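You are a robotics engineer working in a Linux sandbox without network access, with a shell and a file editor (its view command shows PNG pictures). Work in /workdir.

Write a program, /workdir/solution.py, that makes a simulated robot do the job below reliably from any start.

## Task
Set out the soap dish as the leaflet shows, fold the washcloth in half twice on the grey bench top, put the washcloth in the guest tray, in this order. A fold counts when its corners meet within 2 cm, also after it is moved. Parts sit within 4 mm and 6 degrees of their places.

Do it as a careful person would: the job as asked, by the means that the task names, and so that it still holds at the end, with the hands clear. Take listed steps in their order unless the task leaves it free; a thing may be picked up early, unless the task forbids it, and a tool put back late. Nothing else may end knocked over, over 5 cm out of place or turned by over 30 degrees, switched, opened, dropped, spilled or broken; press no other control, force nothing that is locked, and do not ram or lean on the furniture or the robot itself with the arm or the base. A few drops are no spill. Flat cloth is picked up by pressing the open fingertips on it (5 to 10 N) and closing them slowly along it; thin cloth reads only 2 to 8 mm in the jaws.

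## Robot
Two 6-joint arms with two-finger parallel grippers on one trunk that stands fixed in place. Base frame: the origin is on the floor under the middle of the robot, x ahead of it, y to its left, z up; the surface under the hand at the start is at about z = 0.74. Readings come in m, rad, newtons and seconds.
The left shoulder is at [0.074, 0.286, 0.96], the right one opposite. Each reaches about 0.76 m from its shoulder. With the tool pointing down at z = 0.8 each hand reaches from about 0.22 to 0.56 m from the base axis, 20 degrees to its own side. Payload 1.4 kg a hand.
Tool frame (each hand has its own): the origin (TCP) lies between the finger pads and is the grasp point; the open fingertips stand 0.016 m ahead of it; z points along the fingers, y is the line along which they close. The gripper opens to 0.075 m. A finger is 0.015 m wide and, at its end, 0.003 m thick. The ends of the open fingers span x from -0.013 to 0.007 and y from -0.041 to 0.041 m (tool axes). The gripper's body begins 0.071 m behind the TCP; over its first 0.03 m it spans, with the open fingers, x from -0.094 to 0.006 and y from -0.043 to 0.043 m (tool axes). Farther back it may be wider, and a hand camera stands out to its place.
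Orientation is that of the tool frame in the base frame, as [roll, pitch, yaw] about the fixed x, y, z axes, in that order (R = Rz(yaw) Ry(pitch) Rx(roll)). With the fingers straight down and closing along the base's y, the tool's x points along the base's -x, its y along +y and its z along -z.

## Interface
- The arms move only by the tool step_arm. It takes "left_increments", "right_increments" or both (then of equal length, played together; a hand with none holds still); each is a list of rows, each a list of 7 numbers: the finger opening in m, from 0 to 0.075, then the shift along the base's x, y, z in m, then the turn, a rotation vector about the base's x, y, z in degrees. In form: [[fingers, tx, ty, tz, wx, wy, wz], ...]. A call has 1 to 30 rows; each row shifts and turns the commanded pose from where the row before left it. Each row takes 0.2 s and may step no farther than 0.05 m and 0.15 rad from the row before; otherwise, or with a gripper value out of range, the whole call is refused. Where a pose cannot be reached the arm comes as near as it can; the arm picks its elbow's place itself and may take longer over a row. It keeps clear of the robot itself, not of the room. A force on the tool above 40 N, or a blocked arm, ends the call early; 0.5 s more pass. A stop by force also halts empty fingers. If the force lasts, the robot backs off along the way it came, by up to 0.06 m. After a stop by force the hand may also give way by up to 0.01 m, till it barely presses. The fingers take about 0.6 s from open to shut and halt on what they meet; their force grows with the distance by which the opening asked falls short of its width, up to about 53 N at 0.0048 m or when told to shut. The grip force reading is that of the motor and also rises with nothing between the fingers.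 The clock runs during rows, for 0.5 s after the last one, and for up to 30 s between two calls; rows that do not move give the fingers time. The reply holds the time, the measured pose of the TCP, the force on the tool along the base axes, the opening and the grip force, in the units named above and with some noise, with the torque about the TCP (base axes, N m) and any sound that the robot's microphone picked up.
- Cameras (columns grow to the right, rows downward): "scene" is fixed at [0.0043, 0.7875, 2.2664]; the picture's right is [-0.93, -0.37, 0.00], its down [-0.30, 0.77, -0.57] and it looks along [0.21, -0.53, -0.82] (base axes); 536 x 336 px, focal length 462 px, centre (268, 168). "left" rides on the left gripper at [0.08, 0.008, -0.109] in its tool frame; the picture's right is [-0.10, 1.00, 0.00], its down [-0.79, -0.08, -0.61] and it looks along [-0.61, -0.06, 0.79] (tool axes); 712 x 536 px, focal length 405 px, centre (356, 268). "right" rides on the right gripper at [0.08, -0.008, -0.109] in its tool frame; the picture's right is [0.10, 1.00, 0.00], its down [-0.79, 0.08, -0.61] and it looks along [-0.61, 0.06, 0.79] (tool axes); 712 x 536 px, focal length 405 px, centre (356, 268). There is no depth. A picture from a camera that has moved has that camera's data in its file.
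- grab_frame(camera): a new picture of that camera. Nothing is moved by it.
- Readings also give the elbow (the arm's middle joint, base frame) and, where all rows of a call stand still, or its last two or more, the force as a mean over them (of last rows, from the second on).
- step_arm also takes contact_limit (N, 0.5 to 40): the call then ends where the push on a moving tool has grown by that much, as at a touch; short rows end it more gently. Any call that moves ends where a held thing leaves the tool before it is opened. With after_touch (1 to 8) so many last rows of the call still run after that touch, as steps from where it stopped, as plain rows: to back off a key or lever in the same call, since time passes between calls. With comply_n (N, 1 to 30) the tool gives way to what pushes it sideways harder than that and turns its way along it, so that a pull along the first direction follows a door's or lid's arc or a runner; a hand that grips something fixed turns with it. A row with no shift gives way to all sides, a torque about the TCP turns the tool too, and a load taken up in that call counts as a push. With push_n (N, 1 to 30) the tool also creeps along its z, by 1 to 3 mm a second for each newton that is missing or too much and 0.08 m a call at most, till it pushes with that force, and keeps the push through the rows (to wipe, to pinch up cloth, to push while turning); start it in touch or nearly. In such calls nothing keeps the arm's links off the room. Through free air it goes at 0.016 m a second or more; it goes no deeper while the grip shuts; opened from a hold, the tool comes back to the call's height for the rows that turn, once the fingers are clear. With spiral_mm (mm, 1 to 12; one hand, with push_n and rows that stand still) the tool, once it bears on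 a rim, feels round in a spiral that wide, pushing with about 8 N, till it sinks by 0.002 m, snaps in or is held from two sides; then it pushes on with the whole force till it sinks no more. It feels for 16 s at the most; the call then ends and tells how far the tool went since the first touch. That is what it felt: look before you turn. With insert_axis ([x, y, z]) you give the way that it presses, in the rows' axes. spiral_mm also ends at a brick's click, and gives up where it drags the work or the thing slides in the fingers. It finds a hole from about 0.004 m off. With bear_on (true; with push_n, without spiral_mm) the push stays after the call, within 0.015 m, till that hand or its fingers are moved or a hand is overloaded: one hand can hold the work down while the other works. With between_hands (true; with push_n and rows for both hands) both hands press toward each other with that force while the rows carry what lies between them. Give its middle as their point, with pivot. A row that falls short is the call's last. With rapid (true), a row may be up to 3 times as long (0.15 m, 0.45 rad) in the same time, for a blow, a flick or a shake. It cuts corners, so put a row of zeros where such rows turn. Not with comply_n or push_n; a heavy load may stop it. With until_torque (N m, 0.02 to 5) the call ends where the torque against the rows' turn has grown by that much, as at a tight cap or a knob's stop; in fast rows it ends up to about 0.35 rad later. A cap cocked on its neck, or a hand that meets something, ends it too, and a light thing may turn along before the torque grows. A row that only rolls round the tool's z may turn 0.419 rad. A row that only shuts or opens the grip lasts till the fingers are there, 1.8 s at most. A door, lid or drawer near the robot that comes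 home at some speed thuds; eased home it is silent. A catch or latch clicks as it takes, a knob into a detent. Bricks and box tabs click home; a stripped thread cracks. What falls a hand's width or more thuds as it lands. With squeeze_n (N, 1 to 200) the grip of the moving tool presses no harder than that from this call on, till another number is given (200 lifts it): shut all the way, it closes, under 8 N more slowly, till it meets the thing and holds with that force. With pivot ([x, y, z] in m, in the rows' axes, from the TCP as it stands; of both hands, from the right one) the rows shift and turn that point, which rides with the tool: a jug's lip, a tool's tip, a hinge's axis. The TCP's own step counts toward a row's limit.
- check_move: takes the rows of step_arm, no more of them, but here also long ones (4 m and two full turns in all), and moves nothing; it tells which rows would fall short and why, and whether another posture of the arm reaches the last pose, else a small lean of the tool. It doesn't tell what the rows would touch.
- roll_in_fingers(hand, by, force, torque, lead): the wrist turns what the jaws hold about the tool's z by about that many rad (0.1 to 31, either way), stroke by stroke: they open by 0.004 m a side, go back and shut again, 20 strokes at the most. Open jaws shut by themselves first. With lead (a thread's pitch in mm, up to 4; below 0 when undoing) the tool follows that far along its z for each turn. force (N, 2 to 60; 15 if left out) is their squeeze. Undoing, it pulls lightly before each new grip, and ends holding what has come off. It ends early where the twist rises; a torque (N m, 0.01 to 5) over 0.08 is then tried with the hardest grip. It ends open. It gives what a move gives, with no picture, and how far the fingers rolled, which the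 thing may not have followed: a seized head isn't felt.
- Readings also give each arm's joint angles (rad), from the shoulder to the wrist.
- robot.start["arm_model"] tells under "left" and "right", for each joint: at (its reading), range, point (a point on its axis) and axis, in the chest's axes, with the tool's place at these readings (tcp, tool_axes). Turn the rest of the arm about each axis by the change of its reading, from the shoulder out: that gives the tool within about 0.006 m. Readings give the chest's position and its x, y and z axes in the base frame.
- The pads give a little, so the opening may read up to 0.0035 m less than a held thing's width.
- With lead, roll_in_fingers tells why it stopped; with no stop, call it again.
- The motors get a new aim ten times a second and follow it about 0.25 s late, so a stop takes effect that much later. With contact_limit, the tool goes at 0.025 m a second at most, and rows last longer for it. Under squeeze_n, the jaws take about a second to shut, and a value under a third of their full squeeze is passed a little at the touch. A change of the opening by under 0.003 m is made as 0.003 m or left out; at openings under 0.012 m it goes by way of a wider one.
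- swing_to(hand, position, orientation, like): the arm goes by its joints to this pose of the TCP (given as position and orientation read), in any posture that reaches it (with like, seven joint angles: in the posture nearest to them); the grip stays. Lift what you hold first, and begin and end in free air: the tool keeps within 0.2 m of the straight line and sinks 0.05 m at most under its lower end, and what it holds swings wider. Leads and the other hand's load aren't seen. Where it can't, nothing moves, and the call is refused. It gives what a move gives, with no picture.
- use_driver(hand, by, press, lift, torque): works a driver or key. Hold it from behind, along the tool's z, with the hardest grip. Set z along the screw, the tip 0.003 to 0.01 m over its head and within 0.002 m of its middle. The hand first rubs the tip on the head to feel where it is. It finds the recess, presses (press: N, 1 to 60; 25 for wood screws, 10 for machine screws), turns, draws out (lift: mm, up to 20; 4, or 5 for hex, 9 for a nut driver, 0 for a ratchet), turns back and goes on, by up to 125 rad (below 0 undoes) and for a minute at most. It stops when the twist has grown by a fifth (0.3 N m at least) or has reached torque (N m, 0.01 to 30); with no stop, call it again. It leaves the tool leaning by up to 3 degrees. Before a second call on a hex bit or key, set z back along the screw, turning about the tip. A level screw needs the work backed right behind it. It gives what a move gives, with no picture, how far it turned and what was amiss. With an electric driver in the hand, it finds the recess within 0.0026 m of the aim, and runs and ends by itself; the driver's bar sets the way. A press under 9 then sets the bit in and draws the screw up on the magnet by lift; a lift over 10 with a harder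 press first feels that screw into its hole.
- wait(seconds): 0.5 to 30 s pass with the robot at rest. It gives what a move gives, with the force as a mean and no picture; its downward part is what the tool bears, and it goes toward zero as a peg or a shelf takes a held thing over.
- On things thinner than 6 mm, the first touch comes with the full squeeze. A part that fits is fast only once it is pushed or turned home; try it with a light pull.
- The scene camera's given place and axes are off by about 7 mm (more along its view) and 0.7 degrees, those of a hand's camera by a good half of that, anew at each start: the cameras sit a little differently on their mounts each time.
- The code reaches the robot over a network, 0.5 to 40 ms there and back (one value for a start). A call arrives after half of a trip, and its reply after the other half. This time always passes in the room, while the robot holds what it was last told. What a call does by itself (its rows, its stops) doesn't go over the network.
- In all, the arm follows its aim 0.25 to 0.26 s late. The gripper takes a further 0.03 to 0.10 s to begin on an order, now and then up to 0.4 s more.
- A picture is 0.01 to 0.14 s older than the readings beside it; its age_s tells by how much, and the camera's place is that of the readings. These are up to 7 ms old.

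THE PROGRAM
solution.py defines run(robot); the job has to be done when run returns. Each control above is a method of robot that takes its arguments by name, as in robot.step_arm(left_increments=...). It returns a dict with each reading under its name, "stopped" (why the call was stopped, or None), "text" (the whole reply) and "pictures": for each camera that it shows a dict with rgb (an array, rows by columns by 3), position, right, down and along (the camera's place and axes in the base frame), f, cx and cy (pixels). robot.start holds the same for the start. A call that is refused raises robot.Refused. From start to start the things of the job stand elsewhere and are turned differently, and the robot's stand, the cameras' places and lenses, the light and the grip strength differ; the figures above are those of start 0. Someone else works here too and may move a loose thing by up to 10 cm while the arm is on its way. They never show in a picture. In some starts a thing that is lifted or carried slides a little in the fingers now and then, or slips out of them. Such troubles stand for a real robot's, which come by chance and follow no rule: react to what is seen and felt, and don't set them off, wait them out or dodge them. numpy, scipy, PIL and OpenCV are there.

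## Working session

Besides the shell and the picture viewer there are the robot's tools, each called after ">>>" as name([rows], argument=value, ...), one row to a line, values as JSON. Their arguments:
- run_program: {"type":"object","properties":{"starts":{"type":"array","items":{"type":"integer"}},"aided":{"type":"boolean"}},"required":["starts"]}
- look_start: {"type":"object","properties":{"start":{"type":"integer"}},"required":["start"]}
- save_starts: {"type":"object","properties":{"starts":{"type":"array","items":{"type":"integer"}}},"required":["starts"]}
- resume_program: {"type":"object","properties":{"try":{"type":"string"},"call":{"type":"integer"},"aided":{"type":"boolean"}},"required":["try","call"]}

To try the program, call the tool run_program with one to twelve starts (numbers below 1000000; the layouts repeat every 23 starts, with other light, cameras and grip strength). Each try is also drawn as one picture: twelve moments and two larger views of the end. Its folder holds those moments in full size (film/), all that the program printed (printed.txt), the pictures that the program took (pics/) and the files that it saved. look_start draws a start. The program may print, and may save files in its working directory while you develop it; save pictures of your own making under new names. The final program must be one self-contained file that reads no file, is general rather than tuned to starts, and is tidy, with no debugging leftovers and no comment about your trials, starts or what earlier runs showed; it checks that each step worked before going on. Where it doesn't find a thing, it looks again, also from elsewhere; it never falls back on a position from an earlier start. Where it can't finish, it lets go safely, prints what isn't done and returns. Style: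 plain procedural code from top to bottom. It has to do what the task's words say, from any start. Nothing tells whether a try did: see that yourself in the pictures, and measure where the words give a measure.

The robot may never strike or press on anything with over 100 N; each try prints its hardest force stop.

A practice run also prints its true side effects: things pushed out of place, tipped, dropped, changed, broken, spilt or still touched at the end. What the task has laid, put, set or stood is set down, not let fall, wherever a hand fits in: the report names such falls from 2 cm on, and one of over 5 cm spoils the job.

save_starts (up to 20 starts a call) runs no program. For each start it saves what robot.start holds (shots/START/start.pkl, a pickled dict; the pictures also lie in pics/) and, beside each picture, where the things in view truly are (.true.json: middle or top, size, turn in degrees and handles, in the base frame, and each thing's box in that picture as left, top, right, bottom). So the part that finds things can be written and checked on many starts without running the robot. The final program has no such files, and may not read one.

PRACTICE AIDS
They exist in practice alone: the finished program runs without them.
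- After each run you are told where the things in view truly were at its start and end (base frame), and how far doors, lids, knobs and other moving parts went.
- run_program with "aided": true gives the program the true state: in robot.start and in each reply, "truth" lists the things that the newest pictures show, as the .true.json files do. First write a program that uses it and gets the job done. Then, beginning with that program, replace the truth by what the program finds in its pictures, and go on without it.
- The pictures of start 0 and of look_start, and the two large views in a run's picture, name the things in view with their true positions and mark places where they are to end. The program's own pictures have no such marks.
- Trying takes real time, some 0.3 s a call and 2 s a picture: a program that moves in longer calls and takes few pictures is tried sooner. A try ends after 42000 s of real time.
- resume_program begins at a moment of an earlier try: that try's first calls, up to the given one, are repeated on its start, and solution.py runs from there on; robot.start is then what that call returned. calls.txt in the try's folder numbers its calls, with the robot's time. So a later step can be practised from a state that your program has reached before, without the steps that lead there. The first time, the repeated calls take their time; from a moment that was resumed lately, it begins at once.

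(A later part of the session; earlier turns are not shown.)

```bash
cd /workdir; cat src/50_cloth.py
```

```text
# ------------------------------------------------------------------ seeing the cloth

SIDE = 0.272    # of the cloth when it lies flat
FINE = 0.001    # cell of its outline


def cloth_outline(views, middle, level=0.002, span=0.3):
    """The outline of the green patch near middle that all the views agree on: points 1 mm apart,
    anticlockwise, and for each whether it is the cloth's own edge and not that of a view."""
    grid = grid_over(middle[:2] - span, middle[:2] + span, FINE)
    green, seen = np.ones(grid.shape[:2], bool), np.zeros(grid.shape[:2], bool)
    for view in views:
        view = view | {"blind": ndimage.maximum_filter(view["blind"], 15)}
        tone, shown = from_above(view, cv2.blur(shade(view, GREEN), (3, 3)), BENCH_Z + level, grid)
        green &= (tone > 0.27) | (shown == 0)
        seen |= shown > 0
    mask = cv2.morphologyEx((green & seen).astype(np.uint8), cv2.MORPH_CLOSE, np.ones((3, 3)))
    _, labels, stats, centres = cv2.connectedComponentsWithStats(cv2.morphologyEx(mask, cv2.MORPH_OPEN, np.ones((3, 3))))
    pieces = (stats[:, cv2.CC_STAT_AREA] > 800) & (np.linalg.norm(centres * FINE - span, axis=1) < 0.2)
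    mask = (pieces[labels] & (labels > 0)).astype(np.uint8)
    if not mask.any():
        return None
    mask |= cv2.fillConvexPoly(0 * mask, cv2.convexHull(cv2.findNonZero(mask)), 1) & ~seen
    contour = max(cv2.findContours(mask, cv2.RETR_EXTERNAL, cv2.CHAIN_APPROX_NONE)[0], key=cv2.contourArea)
    if cv2.contourArea(contour) * FINE ** 2 < 0.004:
        return None
    columns, rows = contour[::-1 if cv2.contourArea(contour, True) > 0 else 1, 0].T
    points = ndimage.gaussian_filter1d(grid[rows, columns], 1.0, axis=0, mode="wrap")
    along = np.cumsum(np.linalg.norm(points - np.roll(points, 1, 0), axis=1))
    even = np.searchsorted(along, np.arange(0, along[-1], FINE))
    sure = ndimage.minimum_filter(seen, 7, mode="constant")[rows, columns]
    return {"points": points[even], "sure": sure[even], "middle": np.r_[(points.min(0) + points.max(0)) / 2, BENCH_Z]}


def sharp_corners(outline):
    """The outline's sharp corners: place, heading into the cloth, and how unlike a square's corner each is."""
    points = outline["points"] @ [1, 1j]
    legs = {count: (np.roll(points, -count) - points, np.roll(points, count) - points) for count in (12, 32)}
    near, far = (np.angle(behind / (ahead + 1e-9)) % (2 * np.pi) for ahead, behind in legs.values())
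    sharp = (near + far == ndimage.minimum_filter1d(near + far, 41, mode="wrap")) & (np.maximum(near, far) < 135 * DEG)
    sharp &= ndimage.minimum_filter1d(outline["sure"], 25, mode="wrap") & (bench_margin(outline["points"]) > -0.005)
    return [{"place": np.r_[outline["points"][i], BENCH_Z], "inwards": np.angle(legs[32][0][i]) + far[i] / 2,
             "cost": (max(near[i] - 95 * DEG, 0) / (15 * DEG)) ** 2 + ((far[i] - 90 * DEG) / (25 * DEG)) ** 2}
            for i in np.flatnonzero(sharp)]


def box_of(outline, yaw=0.0):
    """The four straight sides that follow an outline, as a box whose x axis is near yaw: its pose, size and
    corners (near right, far right, far left, near left), and how far the outline strays from it."""
    points = outline["points"]
    angle = cv2.minAreaRect((points * 1000).astype(np.float32))[2] * DEG
    axes = yaw_matrix(yaw + wrap(angle - yaw, np.pi / 2))[:2, :2]
    local = points @ axes
    low, high = local.min(0), local.max(0)
    lines = {}
    for axis in (0, 1):
        inner = outline["sure"] & (abs(local[:, 1 - axis] - (low + high)[1 - axis] / 2) < 0.42 * (high - low)[1 - axis])
        for end, edge in ((-1, low[axis]), (1, high[axis])):
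            side = local[inner & (abs(local[:, axis] - edge) < 0.25 * (high - low)[axis])]
            lines[axis, end] = np.polyfit(side[:, 1 - axis], side[:, axis], 1) if len(side) > 30 else (0.0, edge)
    corners = []
    for sx, sy in ((-1, -1), (1, -1), (1, 1), (-1, 1)):
        (a, b), (c, d) = lines[0, sx], lines[1, sy]
        corners.append(axes @ np.linalg.solve([[1, -a], [-c, 1]], [b, d]))
    corners = np.c_[corners, np.full(4, BENCH_Z)]
    along, across = np.array([[-1, 1, 1, -1], [-1, -1, 1, 1]]) @ corners / 2
    both = unit(along) + unit(np.cross(across, UP))
    strays = [abs(cv2.pointPolygonTest(corners[:, :2].astype(np.float32), point, True))
              for point in points[outline["sure"]].tolist()]
    return {"pose": (corners.mean(0), yaw_matrix(np.arctan2(both[1], both[0]))), "corners": corners,
            "size": np.linalg.norm([along, across], axis=1), "stray": max(strays, default=1.0),
            "gaps": np.linalg.norm(points - corners[:, None, :2], axis=2).min(1)}


def look_at_cloth(middle, distance=0.42, level=0.002, above=5 * DEG):
    """The cloth's outline in pictures from both hands, with the fingers shut and out of the way."""
    for _ in range(3):
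        views = []
        for hand in HANDS:
            ARM[hand]["grip"] = 0.0
            views.append(go_look(hand, np.r_[middle[:2], BENCH_Z], distance, lean=-25 * DEG, above=above))
        outline = cloth_outline([view for view in views if view], middle, level)
        if not outline or np.linalg.norm((outline["middle"] - middle)[:2]) < 0.06:
            break
        middle = outline["middle"]
    return outline


def find_cloth():
    """Looks for the cloth where the fixed camera shows it, and then all over the bench."""
    for hand in HANDS:
        park(hand)
    middle = work_place(SIDE / 2)
    rough = cloth_outline([look("scene")], middle, span=0.36)
    for place in ([rough["middle"]] if rough else []) + [middle, middle - 0.15 * Y, middle + 0.15 * Y]:
        outline = look_at_cloth(place)
        if outline:
            return outline
    return None


def work_place(half_width):
    """The middle of the free part of the bench that both hands reach, for a cloth of this half width."""
    position, axes = THINGS["tray"]
    tray_edge = position[1] + abs(axes[1, :2]) @ SHAPES["tray"]["size"][:2] / 2
    y = min(max(0.02, tray_edge + half_width + 0.04), BENCH["left"] - half_width - 0.03)
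    return np.array([max(BENCH["front"] + 0.17, 0.39), y, BENCH_Z])


def fold_place(half_width):
    """Where the middle of a fold is laid down, with the rest of the cloth beyond it."""
    return np.array([max(BENCH["front"] + 0.05, 0.315), work_place(half_width)[1], BENCH_Z])


# ------------------------------------------------------------------ handling the cloth

TRY = {}


def pinch_pose(hand, point, yaw, least=10 * DEG):
    """The fingertips' pose for a pinch at this point, leaning as little as the reach allows; or None."""
    for lean in np.arange(least, 33 * DEG, 2 * DEG):
        pose = point, tool_axes(yaw, lean)
        if in_reach(hand, [pose, raised(pose, 0.06)], 0.06):
            return pose
    return None


def glide(stops, step=0.02, **options):
    """Takes the fingertips through these poses without a halt, tipping the tools where the reach needs it."""
    last, paths = {hand: hand_pose(hand) for hand in stops[0]}, {hand: [] for hand in stops[0]}
    for stop in stops:
        count = 1 + int(max(apart(last[hand], pose, 0.18) for hand, pose in stop.items()) / step)
        for hand, pose in stop.items():
            paths[hand] += [lifted_joints(hand, between(last[hand], pose, (i + 1) / count)) for i in range(count)]
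        last = stop
    return follow(paths, **options)


def shifted(poses, shift):
    return {hand: (pose[0] + shift, pose[1]) for hand, pose in poses.items()}


def holds_cloth(hands):
    return all(ARM[hand]["width"] > 0.001 for hand in hands)


def hover_over(hand, pose, opening, level=0.002, height=0.06):
    """Goes over a place where the cloth is to be pinched, and gives its outline as seen from there."""
    ARM[hand]["grip"] = opening
    travel(hand, raised(pose, height), 0.84)
    return cloth_outline([still_look(hand)], pose[0], level)


def poise(poses):
    """Brings the fingertips to these poses with care that both stand equally high."""
    move(poses, 0.012)
    for slack in (0.0015, 0.0015, 0.0018, 0.0022, 0.003):
        off = {hand: joints_for(hand, [pose])[0] for hand, pose in poses.items() if apart(hand_pose(hand), pose, 0.12) > slack}
        if off:
            follow(off)


def shut_slowly(hands):
    widths = {hand: min(ARM[hand]["width"], ARM[hand]["grip"]) for hand in hands}
    steps = np.arange(1, 3 + max(max(widths.values()) - 0.012, 0) // 0.004) * 0.004
    return send({hand: still_rows(list(np.where(width - steps > 0.0119, width - steps, 0.0)) + [0.0, 0.0])
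                 for hand, width in widths.items()}, squeeze_n=200)


def pinch(poses, thickness=0.003, force=7):
    """Presses the open fingertips on the cloth and closes them slowly along it."""
    poise(shifted(poses, (thickness + 0.007) * UP))
    dbg("over", pinch_log(poses))
    move(shifted(poses, (thickness - 0.002) * UP), 0.005, touching=True)
    for _ in range(3):
        press(poses, force)
        dbg("pressed", pinch_log(poses))
        if shut_slowly(poses):
            break
    dbg("closed", pinch_log(poses))
    for hand in poses:
        ARM[hand]["grip"] = 0.0
    return holds_cloth(poses)


def release(hands, opening=0.03):
    """Opens the fingers on cloth that lies on something, and draws them back clear of it."""
    for hand in hands:
        ARM[hand]["grip"] = opening
    for _ in range(2):
        if send({hand: still_rows([opening] * 3) for hand in hands}):
            break
    poses = {hand: hand_pose(hand) for hand in hands}
    glide([{hand: (pose[0] + 0.06 * UP - 0.07 * pose[1][:, 2] * [1, 1, 0], pose[1]) for hand, pose in poses.items()}], 0.014)


def drape(ends, way, path):
    """Lays down cloth that hangs from the hands, so that it trails behind them. They go along way to the
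    poses ends; path tells how far before and how high over these they pass."""
    stops = [shifted(ends, height * UP - before * way) for before, height in path]
    glide(stops[:1], rest=3)
    dbg("hanging", cloth_log("hanging"), [ps(hand_pose(hand)) for hand in ends])
    glide(stops[1:], 0.015)
    dbg("draped", pinch_log(stops[-1]), cloth_log("draped"))
    held = holds_cloth(ends)
    release(ends)
    return held


def path_onto_bench(length, thickness):
    """A path for drape that drags the lower edge a good way, so that no corner stays tucked under."""
    return [(length + 0.085, length + 0.022), (length + 0.06, length - 0.008), (length, length - 0.032),
            (0.04, 0.04), (0.0, 0.008 + thickness)]


# ------------------------------------------------------------------ spreading the cloth

def corner_grip(hand, corner, way):
    """How to pinch a corner so that it lies untwisted once the hands have drawn the cloth along way:
    the cost, the pose of the pinch and the hand's last heading; None if out of reach."""
    last = np.angle(-way[0] + (-1j if hand == "left" else 1j))
    for cost, twist in enumerate((TRY[hand] + np.array([0, 20, -20, 45, -45, 70, -70, 90, -90])) * DEG):
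        inset = 0.022 + 0.003 * abs(np.sin(2 * twist)) - 0.003 * np.sin(twist) ** 2
        point = corner["place"] + inset * heading(corner["inwards"] - 10 * DEG * np.sin(2 * twist))
        pose = pinch_pose(hand, point, corner["inwards"] + twist, 10 * DEG if point[0] > 0.27 else 4 * DEG)
        if pose and abs(wrap(last + twist)) < 100 * DEG:
            return corner["cost"] + 0.3 * cost, pose, wrap(last + twist)
    return None


def choose_corners(outline, tried):
    """The two corners of the outline that most likely are the ends of one of the cloth's edges."""
    corners, plans = sharp_corners(outline), []
    for left in corners:
        for right in corners:
            edge = left["place"] - right["place"]
            if not 0.16 < np.linalg.norm(edge) < SIDE + 0.02 or unit(edge)[1] < 0.4:
                continue
            way = X * np.sign(np.cross(edge, outline["points"].mean(0) @ np.eye(2, 3) - right["place"])[2])
            grips = corner_grip("left", left, way), corner_grip("right", right, way)
            repeats = sum(np.linalg.norm([left["place"] - a, right["place"] - b]) < 0.03 for a, b in tried)
            if all(grips):
                cost = grips[0][0] + grips[1][0] - np.linalg.norm(edge) / 0.02 - 6 * unit(edge)[1] + repeats
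                plans.append((cost, {"left": left, "right": right}, way))
    dbg("corners", [(c["place"][:2].round(3).tolist(), round(c["inwards"] / DEG), round(float(c["cost"]), 1)) for c in corners])
    dbg("pairs", [(round(float(p[0]), 1), p[1]["left"]["place"][:2].round(3).tolist(), p[1]["right"]["place"][:2].round(3).tolist(), p[2][0]) for p in plans])
    return min(plans, key=lambda plan: plan[0])[1:] if plans else None


def grip_from_close(hand, corner, way):
    """Goes over a corner and chooses the pinch anew from what shows there."""
    outline = hover_over(hand, corner_grip(hand, corner, way)[1], 0.03)
    near = [c for c in (sharp_corners(outline) if outline else []) if np.linalg.norm(c["place"] - corner["place"]) < 0.025]
    dbg("corner", hand, corner, near)
    return near and corner_grip(hand, min(near, key=lambda c: c["cost"]), way)


def spread(corners, way):
    """Lifts the cloth by two corners, stretches their edge and draws it down flat onto the bench."""
    yaws, missing = {}, HANDS
    park("right")
    for _ in range(3):
        grips = {hand: grip_from_close(hand, corners[hand], way) for hand in missing}
        if not all(grips.values()):
            break
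        yaws |= {hand: grip[2] for hand, grip in grips.items()}
        poses = {hand: grip[1] for hand, grip in grips.items()}
        pinch(poses)
        glide([shifted(poses, 0.025 * UP)], 0.01)
        missing = [hand for hand in HANDS if not holds_cloth([hand])]
        if not missing:
            break
    if missing:
        return release(HANDS)
    middle = work_place(SIDE / 2)

    def stretched(x, z, half, share):
        return {hand: (np.array([x, middle[1] + side * half, z]), tool_axes(share * yaws[hand], 10 * DEG))
                for hand, side in zip(HANDS, (1, -1))}

    glide([{hand: raised(hand_pose(hand), 0.08) for hand in HANDS}, stretched(0.37, 1.04, 0.11, 0.4)])
    glide([stretched(0.37, 1.04, 0.12, 0.8)], 0.012)
    dbg("stretched", hand_pose("left")[0] - hand_pose("right")[0])
    drape(stretched(middle[0] + 0.12 * way[0], BENCH_Z, 0.12, 0.8), way,
          [(0.27, 0.29), (0.245, 0.235), (0.115, 0.085), (0.0, 0.012)])


# ------------------------------------------------------------------ folding the cloth

def box_near(outline, box):
    """The box as a closer look shows it, if it still lies there."""
    seen = outline and box_of(outline, yaw_of(box["pose"][1]))
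    dbg("box near", bx(seen))
    return seen if seen and np.linalg.norm(seen["pose"][0] - box["pose"][0]) < 0.03 else None


def close_view(hand, box):
    """A close picture from one hand that shows all of the box."""
    middle, ARM[hand]["grip"] = box["pose"][0], 0.0
    swing = yaw_of(box["pose"][1]) - bearing(hand, middle)
    return go_look(hand, middle, 0.14 + 0.6 * box["size"].max(), swing, -12 * DEG, above=16 * DEG)


def box_in(view, box, level):
    return view and box_near(cloth_outline([view], box["pose"][0], level), box)


def side_grip(hand, box):
    """The pose for a pinch at the middle of the box's left or right side."""
    side = 1 if hand == "left" else -1
    axes = box["pose"][1]
    point = box["corners"][[2, 3] if hand == "left" else [0, 1]].mean(0) + axes @ [TRY["offset1"], -side * 0.02, 0]
    return pinch_pose(hand, point, yaw_of(axes) - side * np.pi / 2, 12 * DEG)


def pinch_sides(box, opening):
    poses = {}
    for hand in HANDS:
        pose = side_grip(hand, box)
        seen = pose and box_near(hover_over(hand, pose, opening), box)
        poses[hand] = seen and side_grip(hand, seen)
        if not poses[hand]:
            return None
    dbg("fold 1 at", [ps(p) for p in poses.values()])
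    if pinch(poses):
        dbg("pinched", cloth_log("pinched"), look("left") and look("right") and "")
        return poses
    return release(HANDS)


def fold_first(box):
    """Pinches the flat cloth at the middle of both sides, lifts it till the halves hang together, and lays it down."""
    poses = pinch_sides(box, TRY["opening1"])
    if not poses:
        return False
    length = SIDE / 2 - TRY["opening1"] / 2 + 0.003
    glide([shifted(poses, (length + 0.025) * UP)])
    half = np.linalg.norm(poses["left"][0] - poses["right"][0]) / 2 + 0.001
    middle = fold_place(SIDE / 2)
    ends = {hand: tipped((middle + side * half * Y, tool_axes(-side * np.pi / 2, 12 * DEG)), X, TRY["tilt1"] * DEG)
            for hand, side in zip(HANDS, (1, -1))}
    return drape(ends, -X, path_onto_bench(length, 0.006))


def slide(grip, frame, goal, thickness):
    """Presses the left hand's open fingertips on the cloth and slides it, so that frame comes to goal."""
    ARM["left"]["grip"] = 0.07
    travel("left", raised(grip, 0.05), 0.84)
    poise({"left": raised(grip, thickness + 0.007)})
    move({"left": raised(grip, thickness - 0.002)}, 0.005, touching=True)
    press(["left"], 3)
    held = compose(inverse(frame), raised(grip, hand_pose("left")[0][2] - BENCH_Z))
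    beyond = goal[0] + 0.007 * unit(goal[0] - frame[0]), goal[1]
    count = 2 + int(apart(frame, beyond, 0.1) / 0.008)
    poses = [compose(between(frame, beyond, (i + 1) / count), held) for i in range(count)]
    dbg("slide room", joints_for("left", poses)[1].min())
    follow({"left": joints_for("left", poses)[0]}, push=3)
    back_off("left", 0.06)


def over_the_edge(box):
    """Slides the strip till its left end stands out over the bench's edge, and gives its box there."""
    for _ in range(5):
        view = close_view("left", box)
        box = box_in(view, box, 0.006)
        if not box:
            return None
        (middle, axes), end, edge = box["pose"], box["corners"][[2, 3]].mean(0), BENCH["left"]
        if end[1] > edge - 0.03:
            edge = bench_edge([view], 1, edge - 0.025, edge + 0.025, (BENCH["front"] + 0.02, 0.55))
        dbg("overhang", end[1] - edge, edge)
        if 0.016 < end[1] - edge < 0.036 and abs(yaw_of(axes)) < 6 * DEG:
            return box
        goal = flat_pose(fold_place(SIDE / 2)[0] + 0.052, edge + 0.026 - box["size"][1] / 2, BENCH_Z, 0)
        slide((end - 0.065 * axes[:, 1], axes @ tool_axes(-np.pi / 2, 5 * DEG)), box["pose"], goal, 0.006)
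        box = box | {"pose": goal}
    return None


def fold_second(box):
    """Takes both layers of the strip's end where it stands out over the edge, and lays it on the other end."""
    box = over_the_edge(box)
    if not box:
        return False
    corners, way = box["corners"], -box["pose"][1][:, 1]
    start, end = (corners[far] + TRY["inset"] * unit(corners[near] - corners[far]) for far, near in ((2, 3), (1, 0)))
    upright, radius = tool_axes(yaw_of(box["pose"][1]), 10 * DEG), SIDE / 2 - 0.018
    grip = tipped((start + 0.018 * way + 0.005 * UP, upright), way, 55 * DEG)
    ARM["left"]["grip"] = 0.07
    travel("left", (grip[0] - 0.05 * way + 0.01 * UP, grip[1]), 0.84)
    poise({"left": grip})
    shut_slowly(["left"])
    ARM["left"]["grip"] = 0.0
    dbg("end gripped", look("left") and "", cloth_log("gripped"))
    if ARM["left"]["width"] < 0.003:
        release(["left"])
        return False
    arc = [(-0.97, 0.25, -45), (-0.5, 0.72, -15), (0, 0.85, 10), (0.5, 0.68, 30), (0.85, 0.38, 45)]
    stops = [((start + end) / 2 + radius * (along * way + height * UP), tilt) for along, height, tilt in arc]
    stops.append((end - 0.018 * way + 0.018 * UP, TRY["tilt2"]))
    glide([{"left": tipped((point, upright), -way, tilt * DEG)} for point, tilt in stops], 0.013)
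    dbg("end down", look("left") and "", cloth_log("down"))
    held = ARM["left"]["width"] > 0.003
    release(["left"], 0.016)
    return held


# ------------------------------------------------------------------ bringing the cloth to the tray

def way_in():
    """The middle of the tray's compartment, and the easiest way into it over one of its outer walls."""
    well, axes = compose(THINGS["tray"], flat_pose(0, WELL_Y, TRAY_FLOOR, 0))
    return well, max((axes @ way for way in (X, -X, Y)), key=lambda way: way @ heading(-72 * DEG))


def turn_to_tray(box):
    """Slides the folded cloth to a place beside the tray, so that its near side comes to face the tray."""
    box = box_in(close_view("left", box), box, 0.012)
    if not box:
        return None
    well, way = way_in()
    x = np.clip((well - 0.17 * way)[0], max(BENCH["front"] + 0.1, 0.36), 0.48)
    goal = flat_pose(x, work_place(SIDE / 2)[1], BENCH_Z, np.pi / 2)
    slide(compose(box["pose"], (np.zeros(3), tool_axes(-80 * DEG, 12 * DEG))), box["pose"], goal, 0.012)
    return box | {"pose": goal}


def take_folded(box):
    """Pinches all layers at the middle of the side that the first fold made."""
    box = box_in(close_view("right", box), box, 0.012)
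    if not box:
        return False
    inwards, (tilt, inset, opening) = box["pose"][1][:, 0], TRY["take"]
    point = box["corners"][[0, 3]].mean(0) + inset * inwards + opening / 2 * np.sin(tilt * DEG) * UP
    pose = tipped((point, tool_axes(yaw_of(box["pose"][1]) - np.pi / 2)), inwards, tilt * DEG)
    ARM["right"]["grip"] = opening
    travel("right", (point - 0.05 * pose[1][:, 2] + 0.02 * UP, pose[1]), 0.84)
    dbg("carry at", ps(pose), still_look("right") and "")
    if not pinch({"right": pose}, 0.002, 1.5):
        release(["right"])
        return False
    dbg("pinched", cloth_log("pinched"), look("right") and "")
    return True


def tow_into_tray():
    """Lifts the held side and draws the cloth over the tray's wall, so that its layers stay on each other."""
    well, way = way_in()
    start, axes = hand_pose("right")
    height = TRY["tow"]
    marks = [start, start + (BENCH_Z + height - 0.01 - start[2]) * UP + 0.02 * unit(well - 0.17 * way - start)]
    marks += [well + along * way + up * UP for along, up in ((-0.17, height - 0.01), (-0.10, height - 0.005), (-0.05, 0.055), (0.012, 0.036), (0.052, 0.018))]
    behind, stops = unit(axes[:, 2] * [1, 1, 0]), []
    for a, b in zip(marks, marks[1:]):
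        count = 1 + int(np.linalg.norm(b - a) / 0.011)
        for point in np.linspace(a, b, count + 1)[1:]:
            behind = unit(0.08 * behind - (b - a) * [1, 1, 0] / count)
            tilt = np.interp(np.linalg.norm(point - marks[-1]), (0.02, 0.12, 0.2), (20, 35, 42)) * DEG
            stops.append({"right": tipped((point, tool_axes(np.arctan2(-behind[0], behind[1]))), behind, tilt)})
    half = len(stops) - 10
    glide(stops[:half], 0.03)
    dbg("at wall", cloth_log("wall"), look("right") and "")
    glide(stops[half:], 0.03)
    dbg("in", pinch_log(stops[-1]), cloth_log("in"), look("right") and "")
    held = holds_cloth(["right"])
    release(["right"], 0.02)
    return held
```

```bash
cd /workdir; cat src/20_see.py
```

```text
# ------------------------------------------------------------------ pictures

# Convex pieces of the finger on the tool's +y side (y from its pad), in the tool frame.
FINGER_CUTS = [(0.016, 0.0065, -0.008, 0.003), (-0.013, 0.006, -0.029, 0.007),
               (-0.052, 0.006, -0.058, 0.024), (-0.071, 0.004, -0.060, 0.025)]
APEX = np.array([0.0062, 0.0388, 0.0150])   # the corner of an open fingertip that the camera sees on top


def project(view, points):
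    local = (points - view["pose"][0]) @ view["pose"][1]
    return local[..., :2] / np.maximum(local[..., 2:], 1e-3) * view["f"] + view["centre"]


def on_plane(view, pixels, z):
    rays = np.c_[(pixels - view["centre"]) / view["f"], np.ones(len(pixels))] @ view["pose"][1].T
    return view["pose"][0] + rays * ((z - view["pose"][0][2]) / np.minimum(rays[:, 2:], -1e-3))


def sample(image, pixels):
    """Interpolated values of an image at pixels given as an array of rows by columns by 2."""
    pixels = pixels.astype(np.float32)
    return cv2.remap(image, pixels[..., 0], pixels[..., 1], cv2.INTER_LINEAR, borderMode=cv2.BORDER_REPLICATE)


def gripper_mask(view, hand, width):
    """Where the hand's own gripper hides the view."""
    mask = np.zeros(view["rgb"].shape[:2], np.uint8)
    pieces = [[(x, y, z) for x in (0.004, -0.06) for y in (-0.062, 0.062) for z in (-0.062, -0.085)]]
    for side in (-1, 1):
        cuts = [[(x, side * (width / 2 + y), z) for x in (near, far) for y in (0, thick)]
                for z, near, far, thick in FINGER_CUTS]
        pieces += [a + b for a, b in zip(cuts, cuts[1:])]
    for piece in pieces:
        pixels = project(view | {"pose": ARM[hand]["camera"]}, np.array(piece) - TIP)
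        cv2.fillConvexPoly(mask, cv2.convexHull(pixels.round().astype(np.int32)), 1)
    return cv2.dilate(mask, np.ones((9, 9), np.uint8)) > 0


def make_view(picture, camera):
    rgb = np.asarray(picture["rgb"])
    view = {"camera": camera, "rgb": rgb, "f": picture["f"], "centre": np.array([picture["cx"], picture["cy"]]) - 0.5,
            "log": np.log(cv2.GaussianBlur(rgb.astype(np.float32), (0, 0), 0.8) + 6)}
    if camera in HANDS:
        view.update(q=ARM[camera]["q"], width=ARM[camera]["width"])
        return refresh(view)
    return view | {"pose": camera_pose(picture), "blind": np.zeros(rgb.shape[:2], bool)}


def refresh(view):
    """Works out a hand camera's place with the present calibration."""
    hand = view["camera"]
    view["hand"] = tip_pose(hand, view["q"])
    view["pose"] = compose(view["hand"], ARM[hand]["camera"])
    view["blind"] = gripper_mask(view, hand, view["width"])
    return view


def look(camera):
    return make_view(ROBOT["link"].grab_frame(camera=camera)["pictures"][camera], camera)


def shade(view, weights):
    return view["log"] @ np.array(weights, np.float32)


def fingertip_pixel(view, guess):
    """The top of the dark fingertip near this pixel, if it stands out from what is behind it."""
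    left, top = int(guess[0]) - 40, int(guess[1]) - 40
    patch = cv2.GaussianBlur(view["rgb"].max(2).astype(np.float32), (0, 0), 0.7)[top:top + 100, left:left + 80]
    patch = cv2.resize(patch, None, fx=4, fy=4)
    dark, light = np.percentile(patch[-60:], 15), np.median(patch[:200])
    mask = cv2.morphologyEx((patch < dark + 0.45 * (light - dark)).astype(np.uint8), cv2.MORPH_OPEN, np.ones((9, 9)))
    labels = cv2.connectedComponents(mask)[1]
    if light < 1.6 * dark + 5 or not labels[-1].any():
        return None
    rows, columns = np.nonzero(labels == np.bincount(labels[-1][labels[-1] > 0]).argmax())
    cap = columns[rows < rows.min() + 10]
    if rows.min() < 8 or np.ptp(cap) > 50:
        return None
    return np.array([left + (cap.mean() + 0.5) / 4 - 0.5, top + rows.min() / 4 - 0.5])


def calibrate_camera(hand, views):
    """Finds how the camera sits on the gripper from where it sees the open fingertips."""
    mount, corners = ARM[hand]["camera"], APEX * [[1, -1, 1], [1, 1, 1]] - TIP
    typical = {"rgb": np.median([view["rgb"] for view in views], axis=0)}
    seen = []
    for guess in project(views[0] | {"pose": mount}, corners):
        found = [p for p in (fingertip_pixel(view, guess) for view in views + [typical]) if p is not None]
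        if not found:
            return False
        seen.append(np.median(found, axis=0))

    def moved(x):
        return mount[0] + x[:3], mount[1] @ yaw_matrix(x[3])

    change = least_squares(lambda x: (project(views[0] | {"pose": moved(x)}, corners) - seen).ravel(),
                           np.zeros(4), x_scale=0.01).x
    if np.linalg.norm(change[:3]) > 0.02 or abs(change[3]) > 2 * DEG:
        return False
    ARM[hand]["camera"] = moved(change)
    return True


# ------------------------------------------------------------------ shapes of the things

# Weights of log red, green and blue that are high on a material.
WOODY, BRIGHT, WHITE = (1, 0, -1), (1 / 3, 1 / 3, 1 / 3), (0, 0.3, 0.7)
BROWN, PINK, GREEN = (1, -0.7, -0.45), (1, -2, 1), (-1, 1.5, -0.5)
TRAY_FLOOR, DECK, POCKET_Y, WELL_Y, WELL = 0.005, 0.013, 0.100, -0.039, 0.194
X, Y, Z = np.eye(3)


def edge_points(a, b, faces, weights, radius=0.0, crease=False):
    """Points along an edge between two faces. A crease shows from every side, others only as an outline."""
    a, b = np.array(a, float), np.array(b, float)
    count = max(2, round(np.linalg.norm(b - a) / 0.004))
    return [(a + (b - a) * (i + 0.5) / count - radius * (faces[0] + faces[1]), unit(b - a), *faces,
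             weights, radius, crease) for i in range(count)]


def ring_points(half, y, z, level, facing, weights, radius=0.0, trim=0.0, crease=False):
    """The four edges of a level rectangle; facing is 1 for a block and -1 for a hole."""
    points = []
    for s in (-1, 1):
        points += edge_points((s * half[0], y - half[1] + trim, z), (s * half[0], y + half[1] - trim, z),
                              (level, facing * s * X), weights, radius, crease)
        points += edge_points((trim - half[0], y + s * half[1], z), (half[0] - trim, y + s * half[1], z),
                              (level, facing * s * Y), weights, radius, crease)
    return points


def block_points(size, weights, radius, corner):
    half = np.array(size[:2]) / 2
    points = ring_points(half, 0, size[2], Z, 1, weights, radius, corner)
    points += ring_points(half, 0, 0, -Z, 1, weights, radius, corner)
    for sx, sy in ((1, 1), (1, -1), (-1, 1), (-1, -1)):
        x, y = sx * half[0], sy * half[1]
        points += edge_points((x, y, radius), (x, y, size[2] - radius), (sx * X, sy * Y), weights, corner)
    return points


def shape(size, boxes, points, tone, period):
    names = ("point", "along", "face", "other face", "weights", "radius", "crease")
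    return {"size": np.array(size), "boxes": np.array(boxes, float), "tone": tone, "period": period,
            **{name: np.array(values) for name, values in zip(names, zip(*points))}}


def tray_shape(w=0.103, n=0.142, h=0.026, wall=0.006, pocket=(0.0485, 0.030)):
    front = WELL_Y + WELL / 2
    boxes = [[(-w, -n, 0), (wall - w, n, h)], [(w - wall, -n, 0), (w, n, h)], [(-w, -n, 0), (w, wall - n, h)],
             [(-w, -n, 0), (w, n, TRAY_FLOOR)], [(-w, front, 0), (w, POCKET_Y - pocket[1], DECK)],
             [(-w, POCKET_Y + pocket[1], 0), (w, n, DECK)], [(-w, front, 0), (-pocket[0], n, DECK)],
             [(pocket[0], front, 0), (w, n, DECK)]]
    points = ring_points((w, n), 0, 0, -Z, 1, WOODY) + ring_points(pocket, POCKET_Y, DECK, Z, -1, BRIGHT, crease=True)
    for s in (-1, 1):
        points += edge_points((s * w, -n, h), (s * w, n, h), (Z, s * X), WOODY)
        points += edge_points((s * (w - wall), wall - n, h), (s * (w - wall), n, h), (Z, -s * X), BRIGHT, crease=True)
    points += edge_points((-w, -n, h), (w, -n, h), (Z, -Y), WOODY)
    points += edge_points((wall - w, n, DECK), (w - wall, n, DECK), (Z, Y), WOODY)
    points += edge_points((wall - w, wall - n, h), (w - wall, wall - n, h), (Z, Y), BRIGHT, crease=True)
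    points += edge_points((wall - w, front, DECK), (w - wall, front, DECK), (Z, -Y), BRIGHT, crease=True)
    return shape((2 * w, 2 * n, h), boxes, points, (WOODY, 0.35), 2 * np.pi)


def dish_shape(n=0.0475, w=0.029, h=0.0185, wall=0.0028, radius=0.001, corner=0.004):
    boxes = [[(-n, -w, 0), (n, w, 0.004)], [(-n, -w, 0), (wall - n, w, h)], [(n - wall, -w, 0), (n, w, h)],
             [(-n, -w, 0), (n, wall - w, h)], [(-n, w - wall, 0), (n, w, h)]]
    points = block_points((2 * n, 2 * w, h), WHITE, radius, corner)
    points += ring_points((n - wall, w - wall), 0, h, Z, -1, WHITE, radius, wall)
    return shape((2 * n, 2 * w, h), boxes, points, None, np.pi)


def rest_shape(n=0.042, w=0.0235, h=0.022, runner=0.0078, step=0.014, slat=0.0092, pitch=0.01875, radius=0.0008):
    boxes, points = [], []
    for s in (-1, 1):
        y = s * (w - runner / 2)
        boxes.append([(-n, y - runner / 2, 0), (n, y + runner / 2, step)])
        points += [(p[0] + y * Y, *p[1:]) for p in block_points((2 * n, runner, step), BROWN, radius, radius)]
    for x in pitch * np.arange(-2, 3):
        boxes.append([(x - slat / 2, -w, step), (x + slat / 2, w, h)])
        points += [(p[0] + (x, 0, step), *p[1:]) for p in block_points((slat, 2 * w, h - step), BROWN, radius, radius)]
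    return shape((2 * n, 2 * w, h), boxes, points, ((1, -0.7, -0.3), 0.2), np.pi)


def soap_shape(n=0.0372, w=0.0218, h=0.026, radius=0.0065):
    return shape((2 * n, 2 * w, h), [[(-n, -w, 0), (n, w, h)]], block_points((2 * n, 2 * w, h), PINK, radius, radius),
                 (PINK, 0.2), np.pi)


SHAPES = {"tray": tray_shape(), "dish": dish_shape(), "rest": rest_shape(), "soap": soap_shape()}
PARTS = ("dish", "rest", "soap")


# ------------------------------------------------------------------ measuring a thing by its edges

BLOOM = 0.4   # pixels by which blur moves an edge to its dark side, for each unit of its steepness


def rays_hit(boxes, eye, points, near, far):
    """Whether the lines of sight through the points meet a box between two multiples of their length."""
    rays = points - eye + 1e-9
    a, b = (boxes[:, None, 0] - eye) / rays, (boxes[:, None, 1] - eye) / rays
    enter, leave = np.minimum(a, b).max(2), np.maximum(a, b).min(2)
    return ((enter < leave) & (leave > near) & (enter < far)).any(0)


def visible_edges(view, name, pose, others):
    """The points of a thing's edges that this view shows, with their outward normals and colour weights."""
    form = SHAPES[name]
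    eye = pose[1].T @ (view["pose"][0] - pose[0])
    sight = unit(form["point"] - eye)
    normal = unit(np.cross(form["along"], sight))
    outline = (sight * form["face"]).sum(1) * (sight * form["other face"]).sum(1) < 0
    outwards = np.where(form["crease"][:, None], form["other face"], form["face"] + form["other face"])
    normal *= np.sign((normal * outwards).sum(1))[:, None]
    points = form["point"] + normal * form["radius"][:, None]
    beside = points + normal * (0.0004 + 0.45 * form["radius"][:, None])
    if name == "dish":
        hidden = rays_hit(form["boxes"], eye, beside, 0, 1.02)
    else:
        hidden = rays_hit(form["boxes"], eye, beside + normal * 0.001, 0, 9) | rays_hit(form["boxes"], eye, beside, 0, 9)
    covered = rays_hit(form["boxes"], eye, points + 0.0004 * Z, 0, 0.995)
    shown = np.where(form["crease"], ~covered, outline & ~hidden)
    points, normal = pose[0] + points[shown] @ pose[1].T, normal[shown] @ pose[1].T
    pixels = project(view, points)
    height, width = view["blind"].shape
    free = (pixels > 4).all(1) & (pixels < [width - 5, height - 5]).all(1)
    free &= (points - view["pose"][0]) @ view["pose"][1][:, 2] > 0.03
    free[free] &= ~view["blind"][pixels[free, 1].astype(int), pixels[free, 0].astype(int)]
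    for other, (position, axes) in others.items():
        boxes = SHAPES[other]["boxes"] + np.array([[-1, -1, 0], [1, 1, 1]]) * (0.0 if other == "tray" else 0.0012)
        free &= ~rays_hit(boxes, axes.T @ (view["pose"][0] - position), (points - position) @ axes, 0, 1)
    return points[free], normal[free], form["weights"][shown][free]


def edge_profiles(view, name, pose, others, reach):
    """For each visible edge point: how sharply the thing's colour ends along its normal, in steps of half
    a pixel, how many pixels the point moves that way when the thing shifts or turns, and how far the
    brighter side seems to spill over the edge."""
    points, normals, weights = visible_edges(view, name, pose, others)
    if len(points) < 15:
        return None
    pixels = project(view, points)
    across = (project(view, points + 1e-4 * normals) - pixels) / 1e-4
    levers, directions = (points - pose[0]) @ pose[1], normals @ pose[1]
    slopes = np.c_[directions, np.cross(levers, directions)] * np.linalg.norm(across, axis=1)[:, None]
    steps = np.arange(-reach - 1.5, reach + 1.6, 0.5)
    line = pixels[:, None] + unit(across)[:, None] * steps[:, None]
    along = unit(across)[:, None, ::-1] * [1, -1]
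    colours = np.mean([sample(view["log"], line + along * shift) for shift in (-2.4, -1.2, 0, 1.2, 2.4)], axis=0)
    falls = np.pad(colours[:, :-4] - colours[:, 4:], ((0, 0), (2, 2), (0, 0)))
    fall = (falls * weights[:, None]).sum(2)
    fall[sample(view["blind"].astype(np.float32), line) > 0] = 0
    return steps, fall, slopes, BLOOM * (falls * abs(weights[:, None])).sum(2) / abs(weights).sum(1)[:, None]


def edge_offsets(steps, fall, bloom, reach):
    """How far from each point the picture's edge lies, in pixels; NaN where none shows."""
    best = np.clip((fall * np.exp(-0.5 * (steps / reach) ** 2)).argmax(1), 3, len(steps) - 4)
    before, peak, after = (fall[np.arange(len(best)), best + i] for i in (-1, 0, 1))
    offsets = steps[best] + 0.25 * np.clip((before - after) / np.minimum(before - 2 * peak + after, -1e-6), -1, 1)
    offsets -= bloom[np.arange(len(best)), best]
    return np.where((peak > 0.06) & (before > 0) & (after > 0) & (peak >= np.maximum(before, after)), offsets, np.nan)


def best_shift(view, name, pose, spread, search, others):
    """Tries all small shifts and level turns of a thing, and gives the pose at which most edges meet."""
    sight = (pose[0] - view["pose"][0]) @ pose[1]
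    edges = edge_profiles(view, name, pose, others, 1.5 * search * view["f"] / np.linalg.norm(sight) + 8)
    if not edges:
        return pose
    steps, fall, slopes, _ = edges
    shifts = np.linspace(-search, search, 17)
    x, y, depth, yaw = (a.ravel() for a in np.meshgrid(shifts, shifts, np.linspace(-2, 2, 5) * spread[2],
                                                       np.linspace(-5, 5, 9) * DEG))
    moves = np.c_[np.c_[x, y, 0 * x] + np.outer(depth, sight / max(abs(sight[2]), 0.6 * np.linalg.norm(sight))),
                  np.outer(yaw, Z)]
    index = np.clip(np.round((moves @ slopes.T - steps[0]) * 2).astype(int), 0, len(steps) - 1)
    best = moves[np.tanh(fall / 0.2)[np.arange(len(fall)), index].sum(1).argmax()]
    return compose(pose, (best[:3], turn(best[3:])))


def fit(view, name, pose, spread, search=0.006, others=None):
    """Lays a thing's edges on those of the picture, starting from a pose that is known to about spread
    (shift and turn in its own axes). Gives the pose, the share of edge points that fit and their normal
    equations, or None if too little of it shows."""
    prior, others, reach = pose, others or {}, 3.5
    if name == "tray":
        reach = max(reach, search * view["f"] / np.linalg.norm(pose[0] - view["pose"][0]))
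    else:
        pose = best_shift(view, name, pose, spread, search, others)
    for reach in [max(2.5, reach * 0.7 ** i) for i in range(3 + int(np.log(reach / 2.5) / 0.357))]:
        edges = edge_profiles(view, name, pose, others, reach)
        if not edges:
            return None
        offsets = edge_offsets(*edges[:2], edges[3], reach)
        found = ~np.isnan(offsets)
        offsets, slopes = offsets[found], edges[2][found]
        away = np.r_[pose[1].T @ (pose[0] - prior[0]), turn_of(prior[1].T @ pose[1])]
        step = np.zeros(6)
        for width in np.array([1.0, 0.5, 0.3, 0.25, 0.25]) * reach:
            weight = 1 / (1 + ((offsets - slopes @ step) / width) ** 2) ** 2 / max(1.0, reach / 4) ** 2
            normal = slopes.T @ (slopes * weight[:, None])
            step = np.linalg.solve(normal + np.diag(spread ** -2.0), slopes.T @ (weight * offsets) - away / spread ** 2)
        pose = compose(pose, (step[:3], turn(step[3:])))
    rest = offsets - slopes @ step
    near = abs(rest) < np.maximum(1.0, 0.0005 * np.linalg.norm(slopes[:, :3], axis=1))
    return {"pose": pose, "share": near.sum() / len(found), "count": len(found),
            "normal": normal, "pull": slopes.T @ (weight * rest)}


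def best_fit(view, name, starts, spread, search, others, share, count):
    """The best of the fits from these starts, if it has at least this share of at least so many points."""
    fits = [fit(view, name, start, spread, search, others) for start in starts]
    dbg("fits", name, view["camera"], [f and (round(float(f["share"]), 2), f["count"]) for f in fits])
    return max((f for f in fits if f and f["share"] > share and f["count"] > count),
               key=lambda f: f["share"], default=None)


# ------------------------------------------------------------------ searching the bench

CELL = 0.002


def grid_over(low, high, cell=CELL):
    return np.stack(np.meshgrid(*(np.arange(a, b, cell) for a, b in zip(low, high)), indexing="ij"), -1)


GRID = grid_over((0.12, -0.70), (0.86, 0.56))


def bench_margin(points):
    """How far these points lie inside the bench top's front and left edges."""
    return np.minimum(points[..., 0] - BENCH.get("front", 0.0), BENCH.get("left", 1.0) - points[..., 1])


def from_above(view, image, z, grid=GRID):
    """An image redrawn on a grid at the level z, and how well the view shows each cell."""
    points = np.dstack([grid, np.full(grid.shape[:2], z)])
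    pixels = project(view, points)
    clear = np.pad(~view["blind"][2:-2, 2:-2], 2).astype(np.float32)
    rays = points - view["pose"][0]
    steep = -rays[..., 2] / np.linalg.norm(rays, axis=2)
    shown = (sample(clear, pixels) > 0.99) & (rays @ view["pose"][1][:, 2] > 0.03) & (steep > 0.3)
    return sample(image, pixels), (shown * steep ** 2).astype(np.float32)


def colourful(view):
    """How far each pixel's colour is from the bench top's grey."""
    tint = cv2.blur(view["log"] - view["log"].mean(2, keepdims=True), (3, 3))
    some = tint[::4, ::4][~view["blind"][::4, ::4]]
    return np.linalg.norm(tint - np.median(some[np.linalg.norm(some, axis=1) <= np.percentile(np.linalg.norm(some, axis=1), 40)], axis=0), axis=2)


def evidence(views, name, level, grid):
    """For each cell, between -1 and 1: whether it looks like this thing, standing at that level."""
    form, total, weight = SHAPES[name], 0.0, 0.15
    for view in views:
        if form["tone"]:
            weights, threshold = form["tone"]
            tone, shown = from_above(view, shade(view, weights), level + form["size"][2] * 0.6, grid)
            vote = np.clip((tone - threshold) / (0.4 * threshold), -1, 1)
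            if name == "rest":
                light, _ = from_above(view, shade(view, BRIGHT), level + form["size"][2] * 0.6, grid)
                usual = np.percentile(light[shown > 0], 70) if shown.any() else 0.0
                vote = np.minimum(vote, np.clip((usual - 0.35 - light) / 0.15, -1, 1))
        else:
            light, shown = from_above(view, shade(view, WHITE), level + form["size"][2], grid)
            ridge = cv2.morphologyEx(light, cv2.MORPH_TOPHAT, np.ones((6, 6), np.uint8))
            vote = cv2.dilate(np.clip(ridge / 0.07 - 1, -1, 1), np.ones((3, 3), np.uint8))
            vote[from_above(view, colourful(view), level + form["size"][2], grid)[0] > 0.15] = -1
        total, weight = total + vote * shown, weight + shown
    return (total / weight).astype(np.float32)


def template(name, yaw):
    size = SHAPES[name]["size"]
    half = int((np.hypot(size[0], size[1]) / 2 + 0.03) / CELL)
    cells = np.stack(np.meshgrid(*[np.arange(-half, half + 1) * CELL] * 2, indexing="ij"), -1)
    outside = (abs(cells @ yaw_matrix(yaw)[:2, :2]) - size[:2] / 2).max(2)
    if name == "dish":
        on, off = abs(outside + 0.0015) < 0.002, (abs(outside + 0.0015) > 0.009) & (outside < 0.018)
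    else:
        on, off = outside < 0, (outside > 0.006) & (outside < 0.022)
    return (on / on.sum() - off / off.sum()).astype(np.float32) / 2


def candidates(views, name, count, middle=(0.47, -0.05), radius=0.5, level=BENCH_Z):
    """The likeliest poses of a thing within radius of middle, best first."""
    span = radius + SHAPES[name]["size"][:2].max()
    grid = grid_over(np.maximum(np.array(middle[:2]) - span, GRID[0, 0]),
                     np.minimum(np.array(middle[:2]) + span, GRID[-1, -1]))
    votes = evidence(views, name, level, grid)
    yaws = np.arange(0, np.pi, 6 * DEG)
    scores = np.array([cv2.filter2D(votes, -1, template(name, yaw), borderType=cv2.BORDER_CONSTANT) for yaw in yaws])
    allowed = (np.linalg.norm(grid - middle[:2], axis=2) < radius) & (bench_margin(grid) > 0)
    best, poses = np.where(allowed, scores.max(0), -1), []
    while len(poses) < count and best.max() > 0.12:
        i, j = np.unravel_index(best.argmax(), best.shape)
        poses.append(flat_pose(*grid[i, j], level, yaws[scores[:, i, j].argmax()]))
        dbg("candidate", name, best[i, j], ps(poses[-1])) if radius > 0.2 else 0
        best[np.linalg.norm(grid - grid[i, j], axis=2) < 0.04] = -1
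    return poses


# ------------------------------------------------------------------ calibration

def is_calibrated(hand):
    return sum(sight["hand"] == hand for sight in SIGHTS) >= 4


def note_sight(view, name, found):
    """Keeps a measurement of a thing that lies on the bench; it is one landmark until it is moved."""
    fresh = {"place": np.r_[found["pose"][0][:2], yaw_of(found["pose"][1])]}
    sight = {"hand": view["camera"], "q": view["q"], "mark": MARKS.setdefault(name, fresh),
             "normal": found["normal"], "pull": found["pull"], "seen": compose(inverse(view["pose"]), found["pose"]),
             "depth": 0.002 if name == "tray" else 0.008}
    SIGHTS.append(sight)
    calibrate()
    if sight["misfit"] > 40:
        dbg("new mark", name, sight["misfit"], fresh["place"], MARKS[name]["place"])
        sight["mark"] = MARKS[name] = fresh
        calibrate()


def levelled(pose, z):
    return flat_pose(pose[0][0], pose[0][1], z, yaw_of(pose[1]))


def calibrate():
    """Fits the errors of both arms, and the places of the landmarks, to all sights."""
    marks = list({id(sight["mark"]): sight["mark"] for sight in SIGHTS}.values())
    column = {id(mark): 2 * len(ERROR_SPREAD) + 3 * i for i, mark in enumerate(marks)}
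    play = np.array([0.1, 0.1, 0.1, 0.25, 0.25, 0.25]) * DEG
    for lenience in (100.0, 10.0, 3.0, 1.0, 1.0):
        stiffness = np.r_[np.tile(ERROR_SPREAD ** -2.0, 2), np.ones(3 * len(marks))]
        normal = np.diag(stiffness)
        pull = -stiffness * np.r_[ARM["left"]["error"], ARM["right"]["error"], np.zeros(3 * len(marks))]
        for sight in SIGHTS:
            hand, place = sight["hand"], sight["mark"]["place"]
            tips, twists = tip_pose(hand, sight["q"], True)
            position, axes = compose(compose(tips, ARM[hand]["camera"]), sight["seen"])
            gap = np.r_[axes.T @ (np.r_[place[:2], BENCH_Z] - position), turn_of(axes.T @ yaw_matrix(place[2]))]
            carried = np.r_[axes.T @ (twists[:3] + np.cross(twists[3:].T, position - tips[0]).T), axes.T @ twists[3:]]
            slopes = np.zeros((6, len(pull)))
            first = HANDS.index(hand) * len(ERROR_SPREAD)
            slopes[:, first:first + len(ERROR_SPREAD)] = -carried
            first = column[id(sight["mark"])]
            slopes[:3, first:first + 2], slopes[3:, first + 2] = axes.T[:, :2], axes[2]
            depth = np.r_[sight["seen"][0] @ sight["seen"][1], 0, 0, 0] * sight["depth"]
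            noise = ((carried[:, :6] * play ** 2) @ carried[:, :6].T + np.outer(depth, depth)
                     + np.diag([0.0007 ** 2] * 3 + [(0.2 * DEG) ** 2] * 3))
            soften = np.linalg.inv(np.eye(6) + sight["normal"] @ noise)
            weight = soften @ sight["normal"]
            force = soften @ sight["pull"] - weight @ gap
            sight["misfit"] = force @ np.linalg.solve(weight + np.eye(6), force)
            trust = 1 / (1 + sight["misfit"] / (12 * lenience))
            normal += trust * slopes.T @ weight @ slopes
            pull += trust * slopes.T @ force
        step = np.linalg.solve(normal, pull)
        for hand, change in zip(HANDS, step[:2 * len(ERROR_SPREAD)].reshape(2, -1)):
            ARM[hand]["error"] = ARM[hand]["error"] + change
        for mark in marks:
            mark["place"] = mark["place"] + step[column[id(mark)]:][:3]
    for name, mark in MARKS.items():
        THINGS[name] = flat_pose(*mark["place"][:2], BENCH_Z, mark["place"][2])
```

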